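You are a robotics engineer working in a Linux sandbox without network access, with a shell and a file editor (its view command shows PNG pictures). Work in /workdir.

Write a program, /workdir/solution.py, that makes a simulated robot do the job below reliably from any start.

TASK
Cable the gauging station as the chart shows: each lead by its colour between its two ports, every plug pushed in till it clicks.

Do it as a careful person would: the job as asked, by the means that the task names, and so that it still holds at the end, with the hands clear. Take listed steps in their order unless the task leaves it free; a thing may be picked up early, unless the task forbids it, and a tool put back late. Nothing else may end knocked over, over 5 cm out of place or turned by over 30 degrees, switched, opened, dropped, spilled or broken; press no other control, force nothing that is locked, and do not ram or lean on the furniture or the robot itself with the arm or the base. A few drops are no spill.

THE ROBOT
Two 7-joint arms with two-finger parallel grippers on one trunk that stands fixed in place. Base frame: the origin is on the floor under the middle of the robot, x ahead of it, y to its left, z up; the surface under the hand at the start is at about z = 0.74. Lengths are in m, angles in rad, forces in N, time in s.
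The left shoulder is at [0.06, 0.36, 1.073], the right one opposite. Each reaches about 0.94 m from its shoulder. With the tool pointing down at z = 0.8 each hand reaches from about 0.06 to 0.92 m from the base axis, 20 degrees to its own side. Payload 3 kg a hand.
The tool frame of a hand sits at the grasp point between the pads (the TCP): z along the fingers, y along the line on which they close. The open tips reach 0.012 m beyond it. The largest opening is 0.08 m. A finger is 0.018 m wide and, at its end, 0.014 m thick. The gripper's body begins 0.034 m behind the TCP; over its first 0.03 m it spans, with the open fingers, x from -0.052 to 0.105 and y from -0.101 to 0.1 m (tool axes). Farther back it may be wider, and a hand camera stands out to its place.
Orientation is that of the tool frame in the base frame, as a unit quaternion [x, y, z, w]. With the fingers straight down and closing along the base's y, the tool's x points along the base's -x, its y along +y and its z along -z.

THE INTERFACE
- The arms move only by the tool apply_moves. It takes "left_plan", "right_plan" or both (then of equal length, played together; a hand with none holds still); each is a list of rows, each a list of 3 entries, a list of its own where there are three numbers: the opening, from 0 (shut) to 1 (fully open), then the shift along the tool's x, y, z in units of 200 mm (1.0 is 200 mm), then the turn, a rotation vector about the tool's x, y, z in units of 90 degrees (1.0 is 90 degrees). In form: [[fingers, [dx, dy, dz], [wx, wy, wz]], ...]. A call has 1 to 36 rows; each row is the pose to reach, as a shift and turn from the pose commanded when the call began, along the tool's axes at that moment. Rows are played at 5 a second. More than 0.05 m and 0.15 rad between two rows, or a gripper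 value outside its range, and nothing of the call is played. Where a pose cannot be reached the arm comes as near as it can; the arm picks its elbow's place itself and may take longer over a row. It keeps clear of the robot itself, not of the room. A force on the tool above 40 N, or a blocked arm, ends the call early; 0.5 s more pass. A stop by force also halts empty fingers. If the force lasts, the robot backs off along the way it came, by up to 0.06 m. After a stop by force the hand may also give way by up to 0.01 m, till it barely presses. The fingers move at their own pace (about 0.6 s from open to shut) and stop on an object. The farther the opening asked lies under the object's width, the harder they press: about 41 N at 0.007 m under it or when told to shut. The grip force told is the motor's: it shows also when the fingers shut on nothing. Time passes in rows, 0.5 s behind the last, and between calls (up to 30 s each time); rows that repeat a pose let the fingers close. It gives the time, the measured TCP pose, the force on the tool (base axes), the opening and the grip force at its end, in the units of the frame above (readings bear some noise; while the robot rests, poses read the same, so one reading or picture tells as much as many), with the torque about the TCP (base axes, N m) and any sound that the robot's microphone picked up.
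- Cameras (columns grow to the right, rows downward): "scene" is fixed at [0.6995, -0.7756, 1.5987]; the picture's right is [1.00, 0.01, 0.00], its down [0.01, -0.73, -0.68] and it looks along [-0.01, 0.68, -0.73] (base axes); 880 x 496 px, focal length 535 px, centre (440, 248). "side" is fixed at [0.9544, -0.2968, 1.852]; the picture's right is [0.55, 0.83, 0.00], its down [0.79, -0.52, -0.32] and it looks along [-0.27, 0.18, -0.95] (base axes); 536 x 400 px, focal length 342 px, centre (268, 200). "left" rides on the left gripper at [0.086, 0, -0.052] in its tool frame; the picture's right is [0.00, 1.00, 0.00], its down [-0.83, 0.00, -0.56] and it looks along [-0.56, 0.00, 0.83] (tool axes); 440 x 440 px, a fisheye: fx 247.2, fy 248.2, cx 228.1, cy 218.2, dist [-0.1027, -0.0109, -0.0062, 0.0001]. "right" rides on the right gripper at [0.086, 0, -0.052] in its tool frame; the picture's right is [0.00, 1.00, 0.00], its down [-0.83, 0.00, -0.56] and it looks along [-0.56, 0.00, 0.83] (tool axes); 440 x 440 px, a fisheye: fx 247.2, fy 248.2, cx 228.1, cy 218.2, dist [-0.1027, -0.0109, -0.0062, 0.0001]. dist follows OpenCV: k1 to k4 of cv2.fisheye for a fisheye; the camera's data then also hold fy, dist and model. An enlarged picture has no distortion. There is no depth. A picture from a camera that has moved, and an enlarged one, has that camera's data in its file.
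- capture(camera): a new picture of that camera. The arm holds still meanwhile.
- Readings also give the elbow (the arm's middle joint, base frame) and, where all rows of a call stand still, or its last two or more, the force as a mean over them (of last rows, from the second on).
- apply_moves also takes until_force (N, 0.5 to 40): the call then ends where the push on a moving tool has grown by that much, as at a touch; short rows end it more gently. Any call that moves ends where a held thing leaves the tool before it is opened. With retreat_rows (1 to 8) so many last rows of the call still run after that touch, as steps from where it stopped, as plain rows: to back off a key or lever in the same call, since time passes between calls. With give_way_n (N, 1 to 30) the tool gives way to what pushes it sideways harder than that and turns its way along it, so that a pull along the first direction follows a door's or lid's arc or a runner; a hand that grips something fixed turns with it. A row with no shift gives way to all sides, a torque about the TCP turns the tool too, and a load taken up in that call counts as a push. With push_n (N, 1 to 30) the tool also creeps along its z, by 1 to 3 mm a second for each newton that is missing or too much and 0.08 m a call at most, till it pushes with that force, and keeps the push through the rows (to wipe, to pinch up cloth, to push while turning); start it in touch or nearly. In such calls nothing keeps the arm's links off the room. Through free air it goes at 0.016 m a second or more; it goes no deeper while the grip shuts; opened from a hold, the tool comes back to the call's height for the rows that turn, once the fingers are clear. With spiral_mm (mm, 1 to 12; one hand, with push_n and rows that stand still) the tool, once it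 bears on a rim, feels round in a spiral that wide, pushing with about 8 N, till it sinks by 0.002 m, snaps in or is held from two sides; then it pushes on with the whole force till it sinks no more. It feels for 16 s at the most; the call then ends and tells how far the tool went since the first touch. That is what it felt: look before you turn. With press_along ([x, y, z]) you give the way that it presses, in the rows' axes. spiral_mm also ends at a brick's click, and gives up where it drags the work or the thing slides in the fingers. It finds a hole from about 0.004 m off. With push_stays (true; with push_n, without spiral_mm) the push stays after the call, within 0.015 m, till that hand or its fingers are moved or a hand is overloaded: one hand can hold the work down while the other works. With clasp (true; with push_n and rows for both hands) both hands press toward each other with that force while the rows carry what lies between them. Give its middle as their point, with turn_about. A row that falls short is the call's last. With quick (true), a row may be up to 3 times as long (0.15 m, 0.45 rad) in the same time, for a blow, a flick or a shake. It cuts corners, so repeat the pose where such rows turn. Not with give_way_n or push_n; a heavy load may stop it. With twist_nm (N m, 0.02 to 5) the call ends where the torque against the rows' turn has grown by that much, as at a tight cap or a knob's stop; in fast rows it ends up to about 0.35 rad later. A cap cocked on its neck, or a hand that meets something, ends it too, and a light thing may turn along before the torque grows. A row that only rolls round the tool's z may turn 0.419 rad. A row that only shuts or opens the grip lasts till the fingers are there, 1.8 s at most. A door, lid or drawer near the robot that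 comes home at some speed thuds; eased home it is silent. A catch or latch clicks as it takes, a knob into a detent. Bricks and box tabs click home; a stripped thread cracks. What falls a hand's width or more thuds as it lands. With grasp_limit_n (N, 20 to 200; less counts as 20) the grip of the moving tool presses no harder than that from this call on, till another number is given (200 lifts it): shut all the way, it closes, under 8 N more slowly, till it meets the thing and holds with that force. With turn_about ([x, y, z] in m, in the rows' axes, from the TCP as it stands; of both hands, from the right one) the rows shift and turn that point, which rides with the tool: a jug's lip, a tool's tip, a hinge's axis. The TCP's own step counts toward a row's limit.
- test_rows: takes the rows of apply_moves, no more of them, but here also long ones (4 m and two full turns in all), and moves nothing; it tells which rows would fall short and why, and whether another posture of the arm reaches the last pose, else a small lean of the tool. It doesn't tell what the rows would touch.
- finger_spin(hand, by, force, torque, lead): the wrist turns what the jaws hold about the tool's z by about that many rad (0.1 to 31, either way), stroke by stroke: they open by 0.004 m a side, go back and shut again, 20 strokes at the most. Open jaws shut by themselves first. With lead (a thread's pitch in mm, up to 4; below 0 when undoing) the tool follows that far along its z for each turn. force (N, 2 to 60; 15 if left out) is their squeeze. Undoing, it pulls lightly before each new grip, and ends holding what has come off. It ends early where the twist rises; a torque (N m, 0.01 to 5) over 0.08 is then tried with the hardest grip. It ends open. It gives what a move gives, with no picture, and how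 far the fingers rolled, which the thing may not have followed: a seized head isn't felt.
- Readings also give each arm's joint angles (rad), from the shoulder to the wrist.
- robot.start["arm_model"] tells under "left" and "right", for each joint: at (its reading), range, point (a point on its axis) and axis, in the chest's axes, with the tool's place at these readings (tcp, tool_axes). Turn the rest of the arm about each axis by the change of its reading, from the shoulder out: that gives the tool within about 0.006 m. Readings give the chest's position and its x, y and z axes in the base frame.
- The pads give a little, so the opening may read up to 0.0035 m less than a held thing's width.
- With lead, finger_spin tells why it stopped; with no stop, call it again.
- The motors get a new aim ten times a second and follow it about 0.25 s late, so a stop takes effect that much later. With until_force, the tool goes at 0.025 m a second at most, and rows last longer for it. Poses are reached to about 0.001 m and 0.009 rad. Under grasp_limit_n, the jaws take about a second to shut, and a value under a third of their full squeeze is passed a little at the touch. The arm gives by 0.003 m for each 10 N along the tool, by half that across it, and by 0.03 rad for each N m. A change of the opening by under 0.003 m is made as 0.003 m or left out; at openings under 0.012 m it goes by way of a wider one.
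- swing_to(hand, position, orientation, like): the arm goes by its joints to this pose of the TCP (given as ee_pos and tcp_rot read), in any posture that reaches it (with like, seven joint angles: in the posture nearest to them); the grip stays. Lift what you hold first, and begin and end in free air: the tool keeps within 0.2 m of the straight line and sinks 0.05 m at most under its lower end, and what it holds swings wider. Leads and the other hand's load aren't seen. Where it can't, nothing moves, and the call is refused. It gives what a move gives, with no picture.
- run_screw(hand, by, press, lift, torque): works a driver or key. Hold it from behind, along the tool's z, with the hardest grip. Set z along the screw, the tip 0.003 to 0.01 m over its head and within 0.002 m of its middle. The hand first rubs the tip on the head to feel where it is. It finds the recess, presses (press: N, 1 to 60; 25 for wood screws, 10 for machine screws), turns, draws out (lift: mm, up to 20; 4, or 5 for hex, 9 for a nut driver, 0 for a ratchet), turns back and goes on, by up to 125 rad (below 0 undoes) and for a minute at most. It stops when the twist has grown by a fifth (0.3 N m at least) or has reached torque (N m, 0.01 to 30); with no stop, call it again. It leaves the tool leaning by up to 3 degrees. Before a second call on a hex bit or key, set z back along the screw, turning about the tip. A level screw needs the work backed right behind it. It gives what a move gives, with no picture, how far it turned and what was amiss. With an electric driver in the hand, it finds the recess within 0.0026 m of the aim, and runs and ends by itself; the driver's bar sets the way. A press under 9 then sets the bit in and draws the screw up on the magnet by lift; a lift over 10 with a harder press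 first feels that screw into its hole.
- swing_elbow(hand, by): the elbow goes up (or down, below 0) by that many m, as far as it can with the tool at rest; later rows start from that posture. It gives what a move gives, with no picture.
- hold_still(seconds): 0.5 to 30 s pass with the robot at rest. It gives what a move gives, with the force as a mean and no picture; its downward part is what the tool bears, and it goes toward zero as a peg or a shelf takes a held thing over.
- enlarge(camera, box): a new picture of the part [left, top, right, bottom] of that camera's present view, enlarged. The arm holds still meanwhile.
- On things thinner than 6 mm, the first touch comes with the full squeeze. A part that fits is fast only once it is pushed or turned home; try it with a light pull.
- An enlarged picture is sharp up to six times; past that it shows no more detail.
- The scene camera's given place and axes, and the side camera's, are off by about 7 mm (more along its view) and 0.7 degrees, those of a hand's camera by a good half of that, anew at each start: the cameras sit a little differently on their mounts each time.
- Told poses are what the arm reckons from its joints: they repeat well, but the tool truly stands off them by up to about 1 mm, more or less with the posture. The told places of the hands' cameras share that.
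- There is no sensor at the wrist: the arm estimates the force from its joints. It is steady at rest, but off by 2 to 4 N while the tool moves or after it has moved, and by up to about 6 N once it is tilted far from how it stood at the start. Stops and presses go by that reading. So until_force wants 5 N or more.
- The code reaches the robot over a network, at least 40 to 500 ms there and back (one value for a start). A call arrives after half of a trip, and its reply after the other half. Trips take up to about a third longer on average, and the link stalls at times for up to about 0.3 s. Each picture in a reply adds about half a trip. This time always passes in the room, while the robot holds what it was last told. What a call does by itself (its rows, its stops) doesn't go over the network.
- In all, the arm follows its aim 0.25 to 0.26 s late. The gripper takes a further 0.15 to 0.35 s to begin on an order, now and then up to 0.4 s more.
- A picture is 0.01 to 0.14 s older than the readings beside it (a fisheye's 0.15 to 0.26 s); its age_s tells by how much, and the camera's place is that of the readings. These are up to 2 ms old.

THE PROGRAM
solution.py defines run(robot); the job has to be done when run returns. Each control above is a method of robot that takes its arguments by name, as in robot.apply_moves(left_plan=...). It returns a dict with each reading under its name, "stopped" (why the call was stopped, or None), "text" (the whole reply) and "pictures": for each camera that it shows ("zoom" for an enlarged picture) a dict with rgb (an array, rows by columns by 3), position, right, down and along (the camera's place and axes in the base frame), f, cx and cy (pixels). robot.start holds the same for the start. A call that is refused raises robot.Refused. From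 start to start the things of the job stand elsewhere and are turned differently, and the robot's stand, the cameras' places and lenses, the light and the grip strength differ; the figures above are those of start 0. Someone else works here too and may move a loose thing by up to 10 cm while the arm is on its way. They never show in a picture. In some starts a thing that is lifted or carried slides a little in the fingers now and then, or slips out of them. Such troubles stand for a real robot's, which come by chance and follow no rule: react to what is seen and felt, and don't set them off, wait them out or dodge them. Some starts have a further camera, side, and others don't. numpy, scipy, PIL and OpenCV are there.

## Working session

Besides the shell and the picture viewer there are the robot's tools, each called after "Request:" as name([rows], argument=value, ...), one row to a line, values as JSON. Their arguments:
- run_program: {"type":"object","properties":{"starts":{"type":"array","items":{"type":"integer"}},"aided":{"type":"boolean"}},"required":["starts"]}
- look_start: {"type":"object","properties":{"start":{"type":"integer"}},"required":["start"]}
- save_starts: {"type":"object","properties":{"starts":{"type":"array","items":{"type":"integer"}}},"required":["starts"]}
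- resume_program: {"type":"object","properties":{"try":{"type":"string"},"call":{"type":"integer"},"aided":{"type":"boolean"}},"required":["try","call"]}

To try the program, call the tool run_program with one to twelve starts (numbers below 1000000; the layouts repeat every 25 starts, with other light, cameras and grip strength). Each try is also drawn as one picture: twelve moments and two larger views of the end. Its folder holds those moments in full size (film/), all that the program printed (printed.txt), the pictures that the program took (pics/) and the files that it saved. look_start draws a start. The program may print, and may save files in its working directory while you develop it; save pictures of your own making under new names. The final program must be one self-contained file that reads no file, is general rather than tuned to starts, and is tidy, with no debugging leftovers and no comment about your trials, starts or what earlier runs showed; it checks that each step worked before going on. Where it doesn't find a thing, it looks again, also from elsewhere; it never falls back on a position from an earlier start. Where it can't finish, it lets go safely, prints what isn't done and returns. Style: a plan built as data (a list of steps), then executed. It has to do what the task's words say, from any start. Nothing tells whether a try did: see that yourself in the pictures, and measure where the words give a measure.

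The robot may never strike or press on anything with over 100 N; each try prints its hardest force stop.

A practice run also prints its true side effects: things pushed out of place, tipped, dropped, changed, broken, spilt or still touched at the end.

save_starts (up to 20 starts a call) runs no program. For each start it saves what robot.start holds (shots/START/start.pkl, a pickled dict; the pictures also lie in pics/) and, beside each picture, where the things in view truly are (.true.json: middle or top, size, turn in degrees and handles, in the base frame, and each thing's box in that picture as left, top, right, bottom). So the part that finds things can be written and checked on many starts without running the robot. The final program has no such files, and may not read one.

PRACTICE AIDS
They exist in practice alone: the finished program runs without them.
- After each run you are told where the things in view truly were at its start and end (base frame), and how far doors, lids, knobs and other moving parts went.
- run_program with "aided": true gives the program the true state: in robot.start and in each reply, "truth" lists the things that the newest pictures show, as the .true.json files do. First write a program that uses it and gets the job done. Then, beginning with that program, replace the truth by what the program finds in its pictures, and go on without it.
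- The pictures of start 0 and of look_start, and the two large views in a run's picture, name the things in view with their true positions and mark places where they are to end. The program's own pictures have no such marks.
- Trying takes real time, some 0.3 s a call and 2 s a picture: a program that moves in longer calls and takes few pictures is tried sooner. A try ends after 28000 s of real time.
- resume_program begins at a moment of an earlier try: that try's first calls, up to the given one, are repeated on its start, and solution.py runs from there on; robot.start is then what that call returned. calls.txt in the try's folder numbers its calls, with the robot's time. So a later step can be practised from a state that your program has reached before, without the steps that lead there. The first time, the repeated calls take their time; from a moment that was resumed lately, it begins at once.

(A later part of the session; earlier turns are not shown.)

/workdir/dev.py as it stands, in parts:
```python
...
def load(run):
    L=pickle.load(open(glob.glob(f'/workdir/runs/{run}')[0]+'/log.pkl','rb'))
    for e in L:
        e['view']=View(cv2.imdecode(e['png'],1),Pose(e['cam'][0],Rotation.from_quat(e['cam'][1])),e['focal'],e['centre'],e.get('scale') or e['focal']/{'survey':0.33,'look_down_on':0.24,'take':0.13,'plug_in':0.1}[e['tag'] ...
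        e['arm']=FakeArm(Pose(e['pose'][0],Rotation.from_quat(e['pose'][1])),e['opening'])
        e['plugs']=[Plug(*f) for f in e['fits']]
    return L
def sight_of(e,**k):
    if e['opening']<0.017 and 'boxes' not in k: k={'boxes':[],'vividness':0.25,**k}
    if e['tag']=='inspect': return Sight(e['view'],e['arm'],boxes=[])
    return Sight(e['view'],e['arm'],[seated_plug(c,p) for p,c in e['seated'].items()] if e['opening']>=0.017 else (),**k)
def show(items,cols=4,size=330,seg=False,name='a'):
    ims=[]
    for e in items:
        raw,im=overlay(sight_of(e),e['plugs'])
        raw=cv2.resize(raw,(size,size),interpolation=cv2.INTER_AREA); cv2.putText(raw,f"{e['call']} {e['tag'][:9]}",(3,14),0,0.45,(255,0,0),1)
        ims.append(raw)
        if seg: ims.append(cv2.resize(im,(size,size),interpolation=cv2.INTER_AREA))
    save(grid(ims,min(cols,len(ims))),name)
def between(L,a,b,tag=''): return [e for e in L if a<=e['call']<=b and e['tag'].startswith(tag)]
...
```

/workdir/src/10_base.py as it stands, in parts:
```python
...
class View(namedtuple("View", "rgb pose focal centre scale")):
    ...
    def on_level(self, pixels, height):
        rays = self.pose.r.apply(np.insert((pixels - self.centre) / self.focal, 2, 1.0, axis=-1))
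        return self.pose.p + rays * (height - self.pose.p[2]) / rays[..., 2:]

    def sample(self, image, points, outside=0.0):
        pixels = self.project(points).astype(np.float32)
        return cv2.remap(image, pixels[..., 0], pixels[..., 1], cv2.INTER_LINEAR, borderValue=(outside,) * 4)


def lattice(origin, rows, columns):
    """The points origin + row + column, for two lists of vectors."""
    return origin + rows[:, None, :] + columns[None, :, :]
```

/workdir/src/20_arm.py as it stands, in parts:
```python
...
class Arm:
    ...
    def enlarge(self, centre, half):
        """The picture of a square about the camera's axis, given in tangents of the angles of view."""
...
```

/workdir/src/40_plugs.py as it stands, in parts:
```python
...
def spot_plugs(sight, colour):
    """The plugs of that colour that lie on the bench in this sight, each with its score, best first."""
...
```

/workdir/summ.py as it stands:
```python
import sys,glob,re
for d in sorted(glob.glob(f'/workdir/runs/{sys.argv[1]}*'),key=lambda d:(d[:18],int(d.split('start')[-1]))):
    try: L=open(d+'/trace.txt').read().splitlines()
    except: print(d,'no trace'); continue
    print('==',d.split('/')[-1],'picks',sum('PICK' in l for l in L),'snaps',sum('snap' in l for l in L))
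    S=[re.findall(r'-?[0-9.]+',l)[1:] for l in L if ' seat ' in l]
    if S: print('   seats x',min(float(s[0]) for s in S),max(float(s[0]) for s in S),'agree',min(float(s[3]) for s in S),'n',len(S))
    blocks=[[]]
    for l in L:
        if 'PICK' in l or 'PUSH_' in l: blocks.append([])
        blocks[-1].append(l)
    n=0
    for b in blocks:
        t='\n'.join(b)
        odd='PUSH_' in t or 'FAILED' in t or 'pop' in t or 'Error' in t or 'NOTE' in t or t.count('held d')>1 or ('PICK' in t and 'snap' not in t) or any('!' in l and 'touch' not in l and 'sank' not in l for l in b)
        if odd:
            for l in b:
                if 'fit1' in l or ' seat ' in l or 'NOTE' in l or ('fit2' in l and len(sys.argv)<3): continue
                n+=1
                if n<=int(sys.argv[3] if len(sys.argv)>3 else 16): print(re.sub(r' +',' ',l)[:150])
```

```bash
cd /workdir && python summ.py 015 x 24
```

```text
== 015_start12 picks 12 snaps 10
   seats x -0.8 1.9 agree 0.9 n 20
140 PICK plug_in DATA right black[-78.4 -133.9 7.2] y77 t0.0 c1.5 loose 6/6 views 2 t 313
146 fit2 black[-78.5 -133.9 8.6] y77 t-0.7 agree [0.99 0.7 ] err[0.4 -0.9 -0.0] tilt 90
146 grip s-5 lean-10 pitch0 op26 gap0.0 depth3.9 
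150 off [0.0 0.8 1.0] op 14.0
151 ! row 10: the held thing left the tool F [-0. 0. 2.]
151 FAILED in carry the right hand was held up op 0.0 [-85.9 -138.3 55.1]
296 PICK shift right blue[-100.0 39.9 7.2] y-93 t0.0 c3.2 loose 1/1 views 2 t 675
300 grip s0 lean-5 pitch0 op20 gap1.5 depth3.6 [-101.7 11.9 7.2]
304 off [-0.4 -0.2 0.0] op 7.6
304 draw_out 0.05
305 spot [-114.9 -24.1 17.1]
342 PUSH_AGAIN CH 3 red[-20.3 0.5 35.0] y0 t0.0
344 grip s-8 lean0 pitch0 op26 gap0.0 depth7.0 
348 off [-0.5 -0.3 -0.8] op 13.8
349 ! went: [0.0014, 0.0001, 0.0001] F [-8. 0. -1.]
== 015_start13 picks 13 snaps 10
   seats x -1.4 33.9 agree 0.74 n 26
83 PICK plug_in DATA right black[-188.4 -86.4 7.2] y89 t0.0 c0.6 loose 8/8 views 2 t 164
89 fit2 black[-188.7 -86.8 8.1] y88 t-0.5 agree [0.99 0.77] err[0.8 0.7 0.6] tilt 90
89 grip s-5 lean-0 pitch0 op26 gap1.5 depth6.6 
93 off [0.4 0.1 -0.7] op 13.7
98 held d [-0.7 -0.3 0.7] tip [-0.7 -0.3 1.2] t1.0 agree [0.98 0.94] err[1.1 -0.0 1.2] tilt 91
101 ! row 3: sank went: [0.0067, -0.0003, 0.0038] F [-2. 1. -1.]
102 ! row 2: touch F [-6. 0. -0.]
102 FAILED in carry the right hand was held up op 13.7 [-28.6 -324.9 42.9]
183 PICK plug_in CH 4 right green[-99.1 -131.9 7.2] y82 t0.0 c0.8 loose 5/5 views 2 t 384
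188 fit2 green[-98.9 -131.3 8.9] y82 t-1.5 agree [0.89 0.78] err[0.4 0.9 1.4] tilt 90
188 grip s-5 lean-0 pitch0 op26 gap4.8 depth4.0 
192 off [0.7 0.0 -0.4] op 13.7
194 ! row 18: touch F [ 4. -1. -4.]
194 FAILED in carry the right hand was held up op 13.7 [-124.5 -58.1 67.4]
200 ! heard: pop F [-2. 0. -0.]
203 ! heard: thud F [1. 1. 0.]
299 PICK shift left blue[-87.8 31.5 7.2] y-63 t0.0 c3.8 loose 1/1 views 1 t 639
303 grip s0 lean10 pitch0 op26 gap0.0 depth2.6 [-82.8 21.2 7.2]
307 off [-0.0 0.1 1.3] op 14.1
307 draw_out 0.05
308 spot [-129.4 -3.7 18.0]
309 ! row 21: touch F [ 5. 2. -1.]
309 FAILED in carry the left hand was held up op 14.1 [-123.0 -0.9 58.5]
345 PUSH_AGAIN CH 3 red[-20.9 0.7 35.0] y0 t0.0
== 015_start14 picks 13 snaps 10
   seats x -0.3 2.4 agree 0.88 n 10
139 PICK plug_in DATA right black[-82.6 -178.6 7.2] y62 t0.0 c1.6 loose 6/6 views 7 t 293
145 fit2 black[-83.4 -178.6 8.5] y63 t0.6 agree [0.99 0.65] err[1.7 -1.7 1.8] tilt 90
145 grip s-14 lean-10 pitch0 op20 gap0.0 depth4.1 
149 off [-0.4 0.0 0.2] op 14.0
153 held d [1.2 -0.1 2.0] tip [1.2 0.0 1.8] t-0.4 agree [0.97 0. ] err[0.9 -1.2 2.8] tilt 90
156 ! row 3: sank went: [0.007, -0.0002, 0.003] F [-2. 1. -1.]
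160 held d [-0.7 -0.2 0.3] tip [-0.7 -0.3 1.3] t1.7 agree [0.98 0. ] err[0.3 -1.0 3.3] tilt 92
163 ! row 3: sank went: [0.0055, 0.0, -0.0009] F [ 0. 0. -1.]
164 spot [-214.4 -183.7 15.1]
168 ! row 11: touch F [ 1. -0. 1.]
169 FAILED in insert the plug did not click op 23.7 [-214.9 -183.6 17.5]
317 PICK shift right blue[-200.8 174.5 7.2] y-101 t0.0 c3.0 loose 2/2 views 7 t 682
321 grip s0 lean-0 pitch0 op26 gap1.5 depth5.7 [-206.4 145.9 7.2]
324 ! row 12: touch F [ 1. -0. 2.]
325 off [-0.5 0.2 2.8] op 7.5
325 draw_out 0.05
326 spot [-174.5 91.5 14.9]
380 PICK shift left blue[-184.0 171.2 7.2] y-100 t0.0 c3.9 loose 1/1 views 7 t 819
384 grip s0 lean0 pitch0 op26 gap4.8 depth2.4 [-179.2 197.3 7.2]
388 off [1.1 0.0 0.8] op 14.0
388 draw_out 0.05
389 spot [-202.0 104.5 18.4]
== 015_start16 picks 22 snaps 12
   seats x 0.1 30.7 agree 0.0 n 26
35 PICK sweep left yellow[-74.7 203.6 7.2] y-91 t0.0 c1.5 loose 10/10 views 2 t 55
74 PICK sweep right black[-35.7 -170.0 7.2] y69 t0.0 c1.5 loose 9/9 views 2 t 155
204 PICK shift left yellow[-95.6 196.0 7.2] y-100 t0.0 c3.8 loose 4/4 views 1 t 467
208 grip s0 lean5 pitch0 op20 gap1.5 depth3.6 [-100.7 165.7 7.2]
212 off [0.1 -0.1 0.7] op 14.0
212 draw_out 0.05
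213 spot [-91.0 124.1 17.0]
284 PICK plug_in CH 1 left yellow[-66.7 65.1 7.2] y-32 t0.0 c1.1 loose 1/1 views 1 t 655
289 fit2 yellow[-68.0 65.6 8.9] y-32 t-1.9 agree [0.85 0.84] err[1.7 1.4 2.1] tilt 90
289 grip s-2 lean0 pitch0 op26 gap4.8 depth3.9 
291 ! row 13: touch F [-1. 2. 3.]
291 FAILED in grasp the fingers met something op 25.9 [-68.6 66.1 36.0]
295 PICK plug_in CH 1 left yellow[-65.9 64.2 7.2] y-32 t0.0 c1.8 loose 1/1 views 1 t 673
300 fit2 yellow[-67.7 65.3 8.7] y-32 t-1.6 agree [0.85 0.83] err[2.0 1.2 1.8] tilt 90
300 grip s-2 lean0 pitch0 op26 gap4.8 depth3.7 
303 ! row 14: touch F [-1. 2. 7.]
303 FAILED in grasp the fingers met something op 25.6 [-67.7 66.1 24.8]
307 PICK plug_in CH 1 left yellow[-63.8 68.6 7.2] y-30 t0.0 c2.4 loose 1/1 views 1 t 695
312 fit2 yellow[-66.1 70.3 8.9] y-30 t-2.3 agree [0.86 0.83] err[1.6 1.2 2.0] tilt 90
312 grip s-5 lean0 pitch0 op26 gap4.8 depth4.0 
315 ! row 11: touch F [3. 1. 3.]
315 FAILED in grasp the fingers met something op 25.4 [-68.2 72.4 25.1]
319 PICK shift left yellow[-63.6 70.1 7.2] y-30 t0.0 c5.5 loose 1/1 views 1 t 716
323 grip s0 lean0 pitch0 op20 gap0.0 depth7.0 [-68.8 72.8 7.2]
== 015_start17 picks 12 snaps 10
   seats x 0.2 2.1 agree 0.91 n 10
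129 PICK plug_in LENGTH left yellow[-73.3 164.3 7.2] y-81 t0.0 c1.0 loose 6/6 views 2 t 302
135 fit2 yellow[-73.2 162.3 7.7] y-81 t-0.5 agree [0.97 0.78] err[1.6 -1.9 -0.4] tilt 90
135 grip s-5 lean10 pitch0 op20 gap0.0 depth3.5 
139 off [0.7 -0.0 1.1] op 14.0
140 ! row 9: the held thing left the tool F [-0. 1. 1.]
140 FAILED in carry the left hand was held up op 0.0 [-77.5 167.2 52.6]
188 PICK sweep left yellow[-31.8 169.6 7.2] y-73 t0.0 c1.5 loose 4/4 views 1 t 458
== 015_start18 picks 21 snaps 7
199 PICK sweep right black[-25.9 -144.2 7.2] y83 t0.0 c1.5 loose 3/3 views 2 t 436
224 PICK plug_in PRINT right black[-268.8 363.4 7.2] y-72 t0.0 c0.6 loose 3/3 views 7 t 486
226 FAILED in plug_in no room for the fingers op 79.9 [-248.1 279.6 197.1]
230 PICK shift right red[-167.0 51.0 7.2] y-93 t0.0 c2.9 loose 3/3 views 2 t 499
234 grip s0 lean-0 pitch0 op26 gap1.5 depth5.7 [-168.3 23.6 7.2]
237 ! row 10: touch F [ 2. 1. -1.]
237 FAILED in grasp the fingers met something op 25.7 [-167.5 23.6 21.0]
243 PICK shift right red[-167.0 50.6 7.2] y-94 t0.0 c3.9 loose 3/3 views 2 t 527
247 grip s0 lean-0 pitch0 op20 gap1.5 depth5.7 [-169.0 22.2 7.2]
250 ! row 8: touch F [ 2. 0. -1.]
250 FAILED in grasp the fingers met something op 19.8 [-168.6 22.2 21.2]
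256 PICK shift right red[-166.4 50.5 7.2] y-95 t0.0 c4.8 loose 3/3 views 2 t 555
260 grip s0 lean-0 pitch0 op26 gap1.5 depth5.7 [-168.8 23.0 7.2]
263 ! row 7: touch F [ 1. -0. -2.]
263 FAILED in grasp the fingers met something op 25.7 [-168.9 23.6 21.7]
279 PICK plug_in PRINT right black[-269.0 362.8 7.2] y-72 t0.0 c1.3 loose 3/3 views 7 t 600
281 FAILED in plug_in no room for the fingers op 79.9 [-249.0 278.7 196.9]
295 PICK shift right black[-271.5 363.8 7.2] y-78 t0.0 c4.3 loose 3/3 views 7 t 630
299 grip s0 lean-0 pitch0 op26 gap0.0 depth7.0 [-285.0 329.4 7.2]
303 FAILED in grasp the fingers don't hold the plug op 0.0 [-284.8 329.6 12.7]
320 PICK shift right black[-268.2 363.2 7.2] y-71 t0.0 c5.1 loose 3/3 views 7 t 680
324 grip s0 lean-5 pitch0 op26 gap0.0 depth4.9 [-285.0 327.2 7.2]
328 FAILED in grasp the fingers don't hold the plug op 0.0 [-285.9 327.6 14.1]
335 PICK shift right red[-166.6 50.1 7.2] y-95 t0.0 c5.6 loose 3/3 views 2 t 714
```

```bash
cd /workdir && sed -n '/^83 PICK/,/^1[2-9][0-9] PICK/p;/^183 PICK/,/^2[3-9][0-9] PICK/p' runs/015_start13/trace.txt | grep -v -E "fit1|NOTE" | cut -c1-150; sed -n '/^335 PICK/,$p' runs/015_start18/trace.txt | grep -v -E "fit1|NOTE" | cut -c1-150;  cat > t7.py <<'E'
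from dev import *
L=load('015_start13'); M=load('015_start14'); N=load('015_start18')
show(between(L,97,99)+between(L,103,115)[-2:]+[e for e in L if e['tag']=='inspect' and e['hand']=='right'][-2:-1]+between(M,152,161)+between(N,200,203,'meas')+between(N,210,226)[:1]+between(N,225,227)+between(N,231,234)+between(N,244,247)+between(N,257,260),4,320)
E
python t7.py
```

```text
83 PICK plug_in DATA right black[-188.4 -86.4 7.2] y89 t0.0 c0.6 loose 8/8 views 2 t 164
89   fit2 black[-188.7 -86.8 8.1] y88 t-0.5 agree [0.99 0.77] err[0.8 0.7 0.6] tilt 90
89   grip s-5 lean-0 pitch0 op26 gap1.5 depth6.6 
93   off [0.4 0.1 -0.7] op 13.7
98   held d [-0.7 -0.3 0.7] tip [-0.7 -0.3 1.2] t1.0 agree [0.98 0.94] err[1.1 -0.0 1.2] tilt 91
101    ! row 3: sank went: [0.0067, -0.0003, 0.0038] F [-2.  1. -1.]
102    ! row 2: touch  F [-6.  0. -0.]
102   FAILED in carry the right hand was held up op 13.7 [-28.6 -324.9 42.9]
114 PICK plug_in DATA right black[-107.2 -317.9 7.2] y24 t0.0 c0.9 loose 8/8 views 3 t 242
119   fit2 black[-109.7 -317.4 9.1] y22 t-3.2 agree [0.98 0.62] err[1.1 0.8 -1.4] tilt 83
119   grip s1 lean-0 pitch0 op26 gap4.8 depth3.8 
123   off [0.3 -0.1 -0.4] op 13.7
127   held d [0.0 -0.1 0.2] tip [0.0 -0.1 0.3] t0.1 agree [0.98 0.93] err[2.0 -0.4 -0.1] tilt 90
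130    ! row 3: sank went: [0.0082, 0.0002, 0.0004] heard: snap F [-3. -0. -0.]
137 PICK plug_in BORE right green[-189.9 -185.9 7.2] y97 t0.0 c0.8 loose 7/7 views 2 t 286
183 PICK plug_in CH 4 right green[-99.1 -131.9 7.2] y82 t0.0 c0.8 loose 5/5 views 2 t 384
188   fit2 green[-98.9 -131.3 8.9] y82 t-1.5 agree [0.89 0.78] err[0.4 0.9 1.4] tilt 90
188   grip s-5 lean-0 pitch0 op26 gap4.8 depth4.0 
192   off [0.7 0.0 -0.4] op 13.7
194    ! row 18: touch  F [ 4. -1. -4.]
194   FAILED in carry the right hand was held up op 13.7 [-124.5 -58.1 67.4]
200    !  heard: pop F [-2.  0. -0.]
203    !  heard: thud F [1. 1. 0.]
204 PICK plug_in CH 4 right green[-115.6 -42.9 7.2] y59 t0.0 c0.1 loose 5/5 views 2 t 427
209   fit2 green[-116.2 -48.9 7.4] y69 t-1.3 agree [0.95 0.8 ] err[0.4 1.4 -0.1] tilt 90
209   grip s-5 lean-0 pitch0 op26 gap1.5 depth5.8 
213   off [-0.0 -0.0 -0.7] op 13.7
217   held d [-0.7 0.3 0.3] tip [-0.7 0.2 1.2] t1.4 agree [0.99 0.89] err[1.6 0.2 0.7] tilt 91
220    ! row 3: sank went: [0.008, -0.0001, 0.0] heard: snap F [-3.  2. -1.]
226   seat red [-0.1 0.3 0.0] [0.95 0.  ]
226   seat yellow [-0.1 -0.2 0.0] [0.96 0.  ]
229   seat green [1.0 -0.1 0.0] [0.94 0.  ]
229   seat black [33.5 -6.1 0.0] [0.74 0.  ]
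231   seat green [0.8 0.5 0.0] [0.93 0.  ]
231   seat black [1.9 1.8 0.0] [0.91 0.  ]
235 PICK plug_in CH 1 left yellow[-92.4 181.2 7.2] y-109 t0.0 c2.0 loose 4/4 views 2 t 492
335 PICK shift  right red[-166.6 50.1 7.2] y-95 t0.0 c5.6 loose 3/3 views 2 t 714
339   grip s0 lean-0 pitch0 op26 gap4.8 depth2.4 [-168.6 22.4 7.2]
342    ! row 12: touch  F [-0. -1. -2.]
342   FAILED in grasp the fingers met something op 25.7 [-168.1 22.4 21.8]
348 PICK shift  right red[-166.7 49.9 7.2] y-95 t0.0 c6.5 loose 3/3 views 2 t 742
352   grip s0 lean-0 pitch0 op26 gap1.5 depth5.7 [-169.2 21.7 7.2]
355    ! row 7: touch  F [2. 0. 1.]
355   FAILED in grasp the fingers met something op 26.4 [-168.9 21.8 22.0]
361 PICK shift  right red[-167.1 49.5 7.2] y-95 t0.0 c7.3 loose 3/3 views 2 t 770
365   grip s0 lean-0 pitch0 op26 gap1.5 depth5.7 [-169.2 21.3 7.2]
368    ! row 7: touch  F [0. 0. 0.]
368   FAILED in grasp the fingers met something op 26.1 [-168.8 21.5 21.9]
374 PICK shift  right red[-166.6 49.3 7.2] y-95 t0.0 c8.2 loose 3/3 views 2 t 798
378   grip s0 lean-0 pitch0 op26 gap4.8 depth2.4 [-169.3 21.3 7.2]
381    ! row 10: touch  F [ 0. -1.  2.]
381   FAILED in grasp the fingers met something op 25.7 [-168.8 21.0 22.1]
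387 PICK shift  right red[-166.3 48.9 7.2] y-96 t0.0 c9.0 loose 3/3 views 2 t 827
391   grip s0 lean-5 pitch0 op26 gap0.0 depth4.9 [-169.6 21.0 7.2]
394    ! row 7: touch  F [ 0.  1. -0.]
394   FAILED in grasp the fingers met something op 26.4 [-170.6 20.8 24.1]
400 PICK shift  right red[-166.5 48.7 7.2] y-96 t0.0 c9.8 loose 3/3 views 2 t 855
404   grip s0 lean-5 pitch0 op26 gap1.5 depth3.4 [-169.6 21.0 7.2]
407    ! row 8: touch  F [ 0.  0. -1.]
407   FAILED in grasp the fingers met something op 26.4 [-170.3 21.3 24.1]
```

View /workdir/v/a.png

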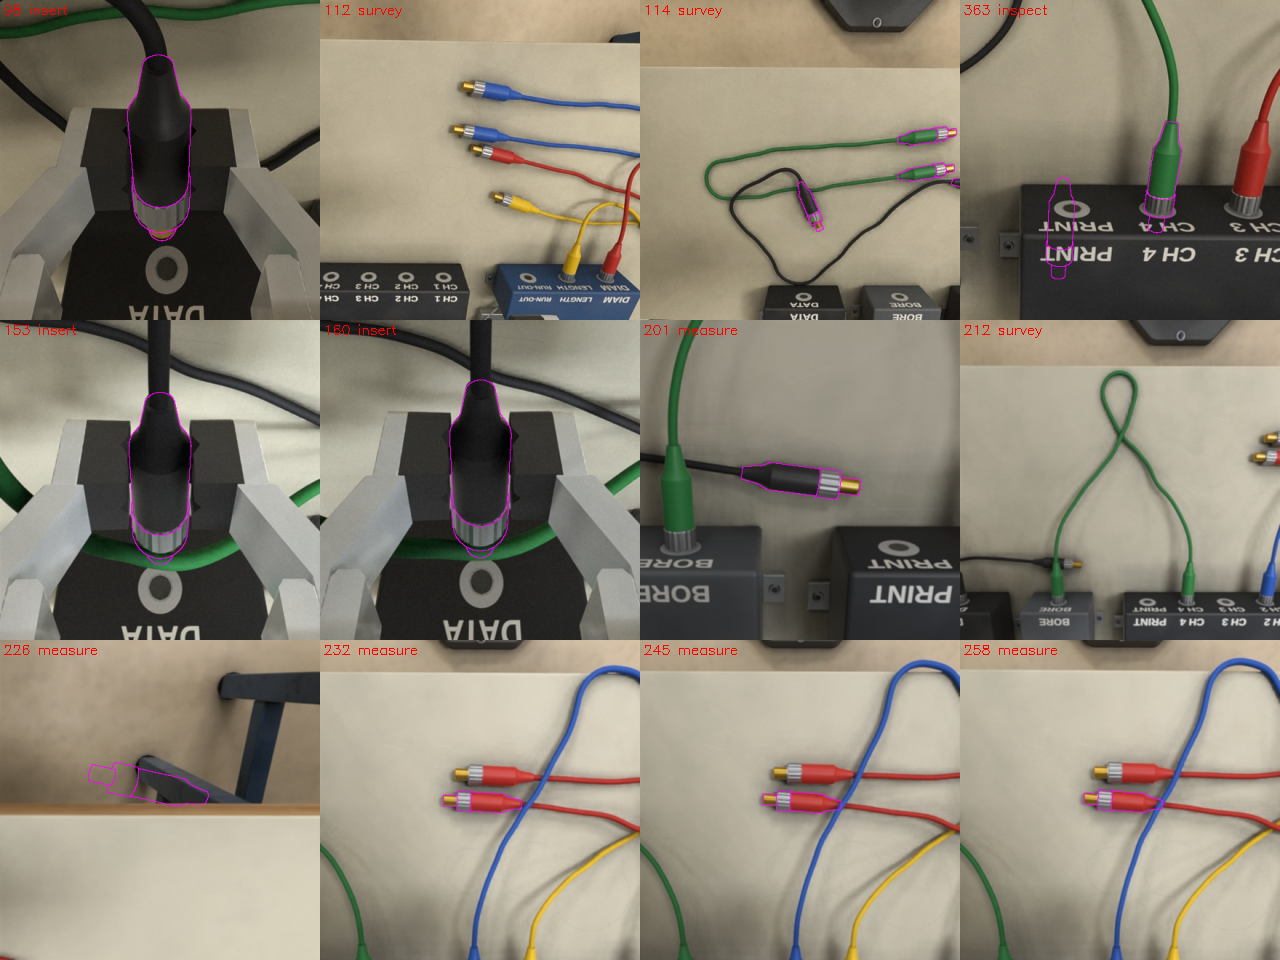

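```bash
cd /workdir && sed -n '/^319 PICK/,$p' runs/015_start16/trace.txt | grep -v -E "fit1|fit2|NOTE|held d|seat [a-z]* \[[0-2]\." | cut -c1-130; cat > t7.py <<'E'
from dev import *
for d in sorted(glob.glob('runs/015*')):
    L=load(d[5:]); out=[]
    for e in [e for e in L if e['tag']=='survey'][:2]:
        v=e['view']; xs=np.arange(-0.30,-0.23,0.0005)
        y0=v.on_level(np.array([220.,220.]),0)[1]
        P=lattice(0.0,np.outer(xs,X),np.outer(y0+np.arange(-0.1,0.1,0.002),Y))
        g=np.median(v.sample(v.rgb[...,2].astype(np.float32),P),axis=1)
        out.append(round(float(xs[np.argmax(np.diff(g))]),4))
    print(d[5:],out,np.round(e['station'][0],3))
N=load('015_start18')
for e in between(N,210,224,'survey'):
    s=sight_of(e); print(e['call'],[(round(a,2),np.round(1000*p.centre[:2]).tolist()) for a,p in spot_plugs(s,'black')])
L=load('015_start16')
show(between(L,284,290,'meas')+[e for e in L if e['call']>319 and e['tag']=='measure'][:7],4,320)
E
python t7.py
```

```text
319 PICK shift  left yellow[-63.6 70.1 7.2] y-30 t0.0 c5.5 loose 1/1 views 1 t 716
323   grip s0 lean0 pitch0 op20 gap0.0 depth7.0 [-68.8 72.8 7.2]
325    ! row 13: touch  F [0. 1. 3.]
325   FAILED in grasp the fingers met something op 20.3 [-67.7 72.3 28.1]
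329 PICK shift  left yellow[-63.9 69.9 7.2] y-29 t0.0 c6.2 loose 1/1 views 1 t 734
333   grip s0 lean0 pitch0 op26 gap4.8 depth2.4 [-68.9 72.7 7.2]
336   FAILED in grasp the fingers met something op 25.9 [-66.7 72.6 20.7]
340 PICK shift  left yellow[-63.8 70.6 7.2] y-30 t0.0 c6.8 loose 1/1 views 1 t 755
344   grip s0 lean0 pitch0 op20 gap1.5 depth5.7 [-69.3 74.0 7.2]
347    ! row 11: touch  F [0. 2. 4.]
347   FAILED in grasp the fingers met something op 19.8 [-66.9 73.8 22.5]
351 PICK shift  left yellow[-64.6 72.8 7.2] y-27 t0.0 c7.5 loose 1/1 views 1 t 776
355   grip s0 lean0 pitch0 op20 gap0.0 depth7.0 [-70.1 75.7 7.2]
359   off [-0.6 0.3 0.6] op 14.0
359   draw_out 0.05
359   spot [-144.0 14.1 13.7]
363    !  heard: pop F [3. 4. 1.]
365    !  heard: pop, thud F [-2.  2. -0.]
369   seat blue [11.0 -0.5 0.0] [0. 0.]
369   seat red [30.7 -0.3 0.0] [0. 0.]
386 PICK plug_in CH 1 left yellow[-164.1 59.9 7.2] y-47 t0.0 c0.0 loose 3/3 views 2 t 855
392   grip s-5 lean0 pitch0 op26 gap1.5 depth7.0 
396   off [0.1 0.3 -0.1] op 14.0
403    ! row 3: sank went: [0.0086, -0.0002, 0.0004] heard: snap F [-3.  2.  0.]
408 PICK plug_in CH 2 left blue[-117.9 -49.9 7.2] y-46 t0.0 c0.0 loose 2/2 views 1 t 906
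413   grip s-5 lean0 pitch0 op26 gap1.5 depth7.0 
417   off [-0.6 0.3 -0.3] op 14.0
417   draw_out 0.04
425    ! row 3: sank went: [0.0082, 0.0001, 0.0007] heard: snap F [-3.  0. -0.]
430 PICK plug_in CH 3 left red[-175.2 -40.4 7.2] y-66 t0.0 c0.0 loose 1/1 views 1 t 954
435   grip s-5 lean0 pitch0 op26 gap1.5 depth7.0 
439   off [0.3 -0.5 0.4] op 14.0
446    ! row 3: sank went: [0.0081, 0.0, 0.0007] heard: snap F [-2.  2.  1.]
015_start12 [-0.296, -0.2925] [ 0.779 -0.072  0.738]
015_start13 [-0.297, -0.2955] [0.78  0.081 0.739]
015_start14 [-0.299, -0.2955] [0.779 0.029 0.739]
015_start16 [-0.2985, -0.294] [0.781 0.032 0.74 ]
015_start17 [-0.2975, -0.294] [0.781 0.03  0.739]
015_start18 [-0.297, -0.293] [ 0.78  -0.072  0.739]
212 []
214 []
216 [(np.float64(0.51), [-41.0, -210.0])]
218 [(np.float64(0.53), [-269.0, 363.0]), (np.float64(0.52), [-281.0, 428.0])]
220 []
222 []
224 []
```

View /workdir/v/a.png

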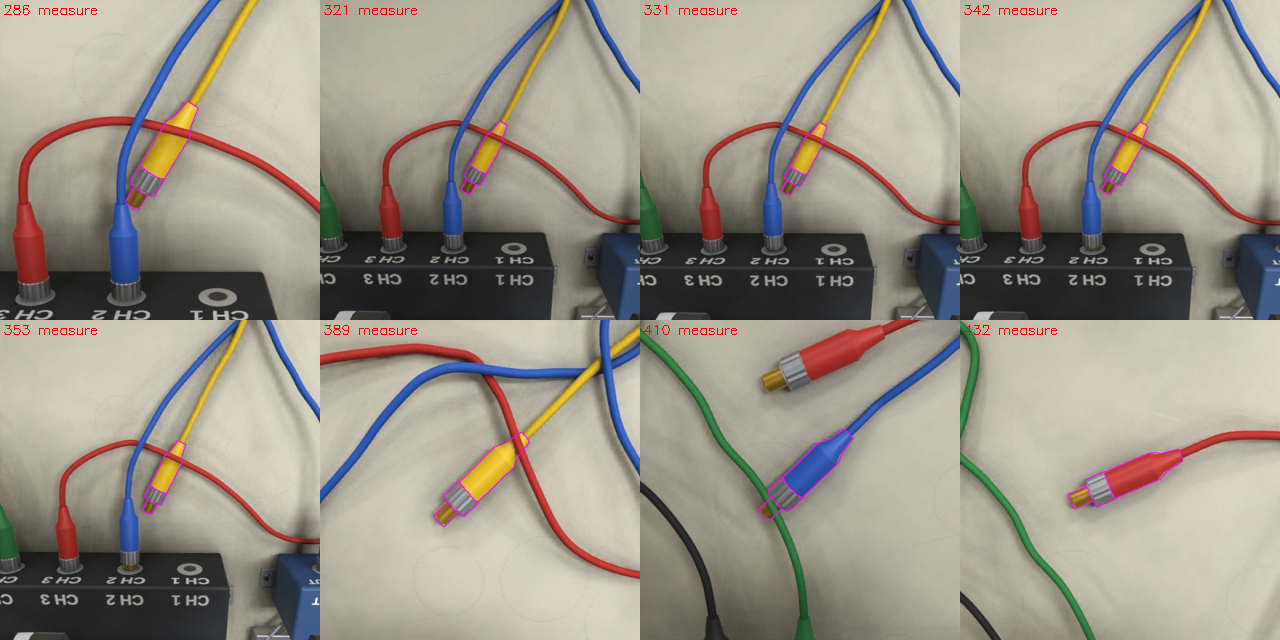

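```bash
cd /workdir && sed -n '193,204p' runs/015_start13/calls.txt | cut -c1-150; cat > solution.py <<'E'
import numpy as np,cv2
def run(robot):
    ims=[]
    def shot():
        ims.append(robot.enlarge(camera='right',box=[100,60,356,316])['pictures']['zoom']['rgb'])
    shot()
    for dz,op in [(0.035,0.3),(0.03,0.3),(0.03,0.3),(0,1.0),(0.03,1.0)]:
        r=robot.apply_moves(right_plan=[[op,[0,0,-dz*k/6/0.2],[0,0,0]] for k in range(1,7)]); print(r['right_ee_pos'],r['right_contact_force'],[l for l in r['text'].splitlines() if 'heard' in l]); shot()
    ims=[cv2.resize(i,(400,400)) for i in ims]
    cv2.imwrite('m.png',np.vstack([np.hstack(ims[:3]),np.hstack(ims[3:])])[:,:,::-1])
E
```

```text
193 407.0 s apply_moves
194 411.5 s apply_moves
195 412.3 s apply_moves
196 415.5 s apply_moves
197 418.3 s apply_moves
198 419.8 s apply_moves
199 421.8 s apply_moves
200 423.0 s apply_moves
201 424.9 s apply_moves
202 425.0 s enlarge
203 427.4 s apply_moves
204 427.6 s enlarge
```

Request:
resume_program(try="015_start13", call=198)

```text
start 13: the program ran to its end; ended at 431 s after 11 calls; force stops 0; side effects: black lead is still touched; picture: runs/016_start13/film.png
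truly, at the start (base frame, m): red lead middle [0.616, 0.267, 0.744]; red plug middle [0.553, 0.129, 0.747], turned -22.0 degrees; red plug middle [0.595, 0.118, 0.747], turned -20.0 degrees; yellow lead middle [0.72, 0.282, 0.743]; yellow plug middle [0.668, 0.142, 0.747], turned -20.0 degrees; yellow plug middle [0.708, 0.13, 0.747], turned -20.0 degrees; blue lead middle [0.601, 0.357, 0.743]; blue plug middle [0.564, 0.212, 0.747], turned -11.0 degrees; blue plug middle [0.606, 0.205, 0.747], turned -13.0 degrees; green lead middle [0.628, -0.252, 0.743]; green plug middle [0.59, -0.106, 0.747], turned 4.0 degrees; green plug middle [0.632, -0.101, 0.747], turned -117.0 degrees; black lead middle [0.671, -0.133, 0.743]; black plug middle [0.591, -0.007, 0.747], turned -4.0 degrees; black plug middle [0.633, -0.009, 0.747], turned -4.0 degrees; cable chart middle [1.026, -0.308, 0.873], turned -93.0 degrees
truly, at the end (base frame, m): red lead middle [0.664, 0.397, 0.749]; red plug middle [0.76, 0.385, 0.773], turned 2.0 degrees; red plug middle [0.629, 0.228, 0.747], turned -17.0 degrees; yellow lead middle [0.718, 0.409, 0.748]; yellow plug middle [0.688, 0.26, 0.747], turned -23.0 degrees; yellow plug middle [0.76, 0.335, 0.774], turned -84.0 degrees; blue lead middle [0.601, 0.357, 0.743]; blue plug middle [0.564, 0.211, 0.747], turned -11.0 degrees; blue plug middle [0.606, 0.206, 0.747], turned -11.0 degrees; green lead middle [0.604, -0.112, 0.749]; green plug middle [0.76, -0.125, 0.774], turned 114.0 degrees; green plug middle [0.664, 0.036, 0.747], turned -30.0 degrees; black lead middle [0.699, -0.132, 0.79]; black plug middle [0.76, -0.245, 0.774], turned 19.0 degrees; black plug middle [0.757, -0.017, 0.779], turned -15.0 degrees
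[0.6558, 0.0142, 0.7921] [0.4, -0.2, -3.6] []
[0.6568, 0.0069, 0.8204] [3.0, -0.3, -3.3] []
[0.657, -0.0009, 0.8488] [5.0, 0.9, -6.6] []
[0.6575, -0.0009, 0.8471] [2.1, 2.3, -2.6] []
[0.6564, -0.0066, 0.8776] [2.6, 2.1, -3.7] []
```

View /workdir/runs/016_start13/m.png

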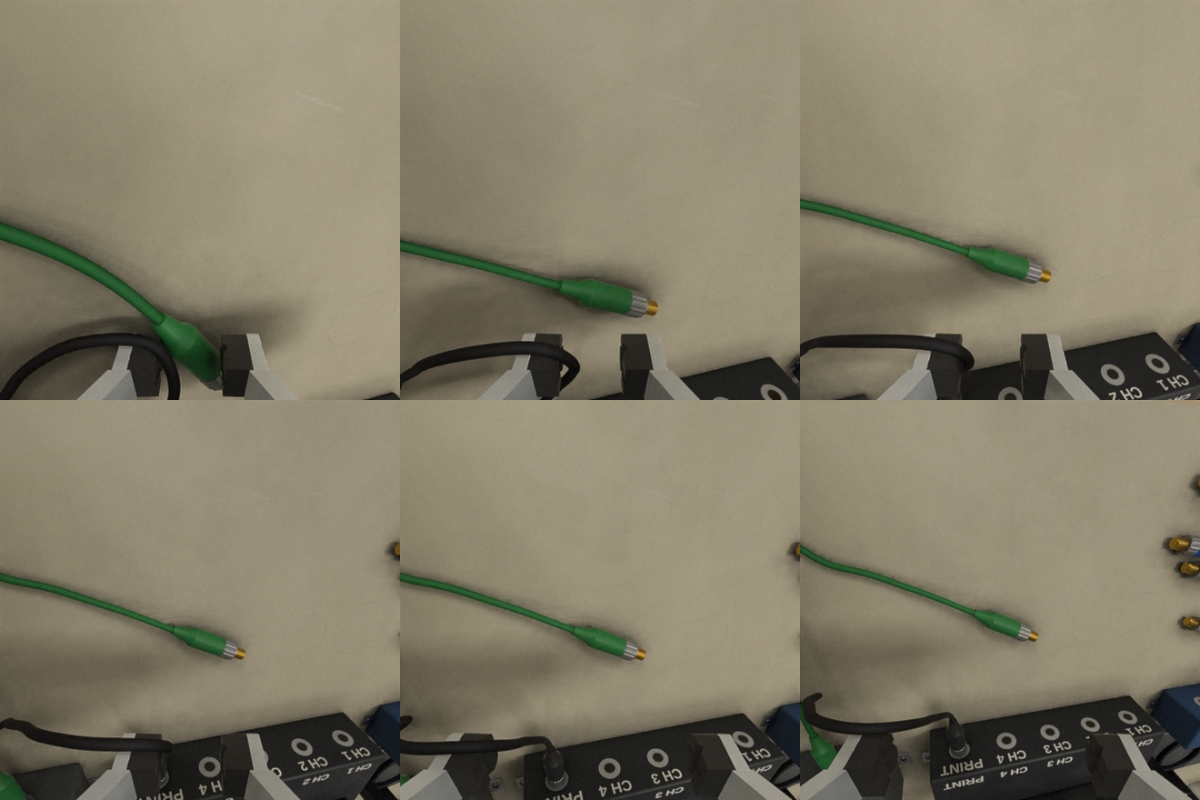

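```bash
cd /workdir && cat > t7.py <<'E'
from dev import *
for d in sorted(glob.glob('runs/015*'))[:4]:
    L=load(d[5:]); out=[]
    for e in [e for e in L if e['tag']=='survey'][:2]:
        v=e['view']; xs=np.arange(-0.285,-0.23,0.0005)
        y0=v.on_level(np.array([220.,220.]),0)[1]
        P=lattice(0.0,np.outer(xs,X),np.outer(y0+np.arange(-0.1,0.1,0.002),Y))
        g=np.median(v.sample(v.rgb[...,2].astype(np.float32),P),axis=1)
        out.append(round(float(xs[np.argmax(np.diff(g))]),4))
    print(d[5:],out)
A=load('015_start13');B=load('014_start3');C=load('014_start6');D=load('015_start14')
show(between(A,184,188)+between(B,257,261)+between(C,302,306)+between(D,140,145),4,320)
E
python t7.py
```

```text
015_start12 [-0.26, -0.26]
015_start13 [-0.26, -0.26]
015_start14 [-0.26, -0.26]
015_start16 [-0.2595, -0.2595]
```

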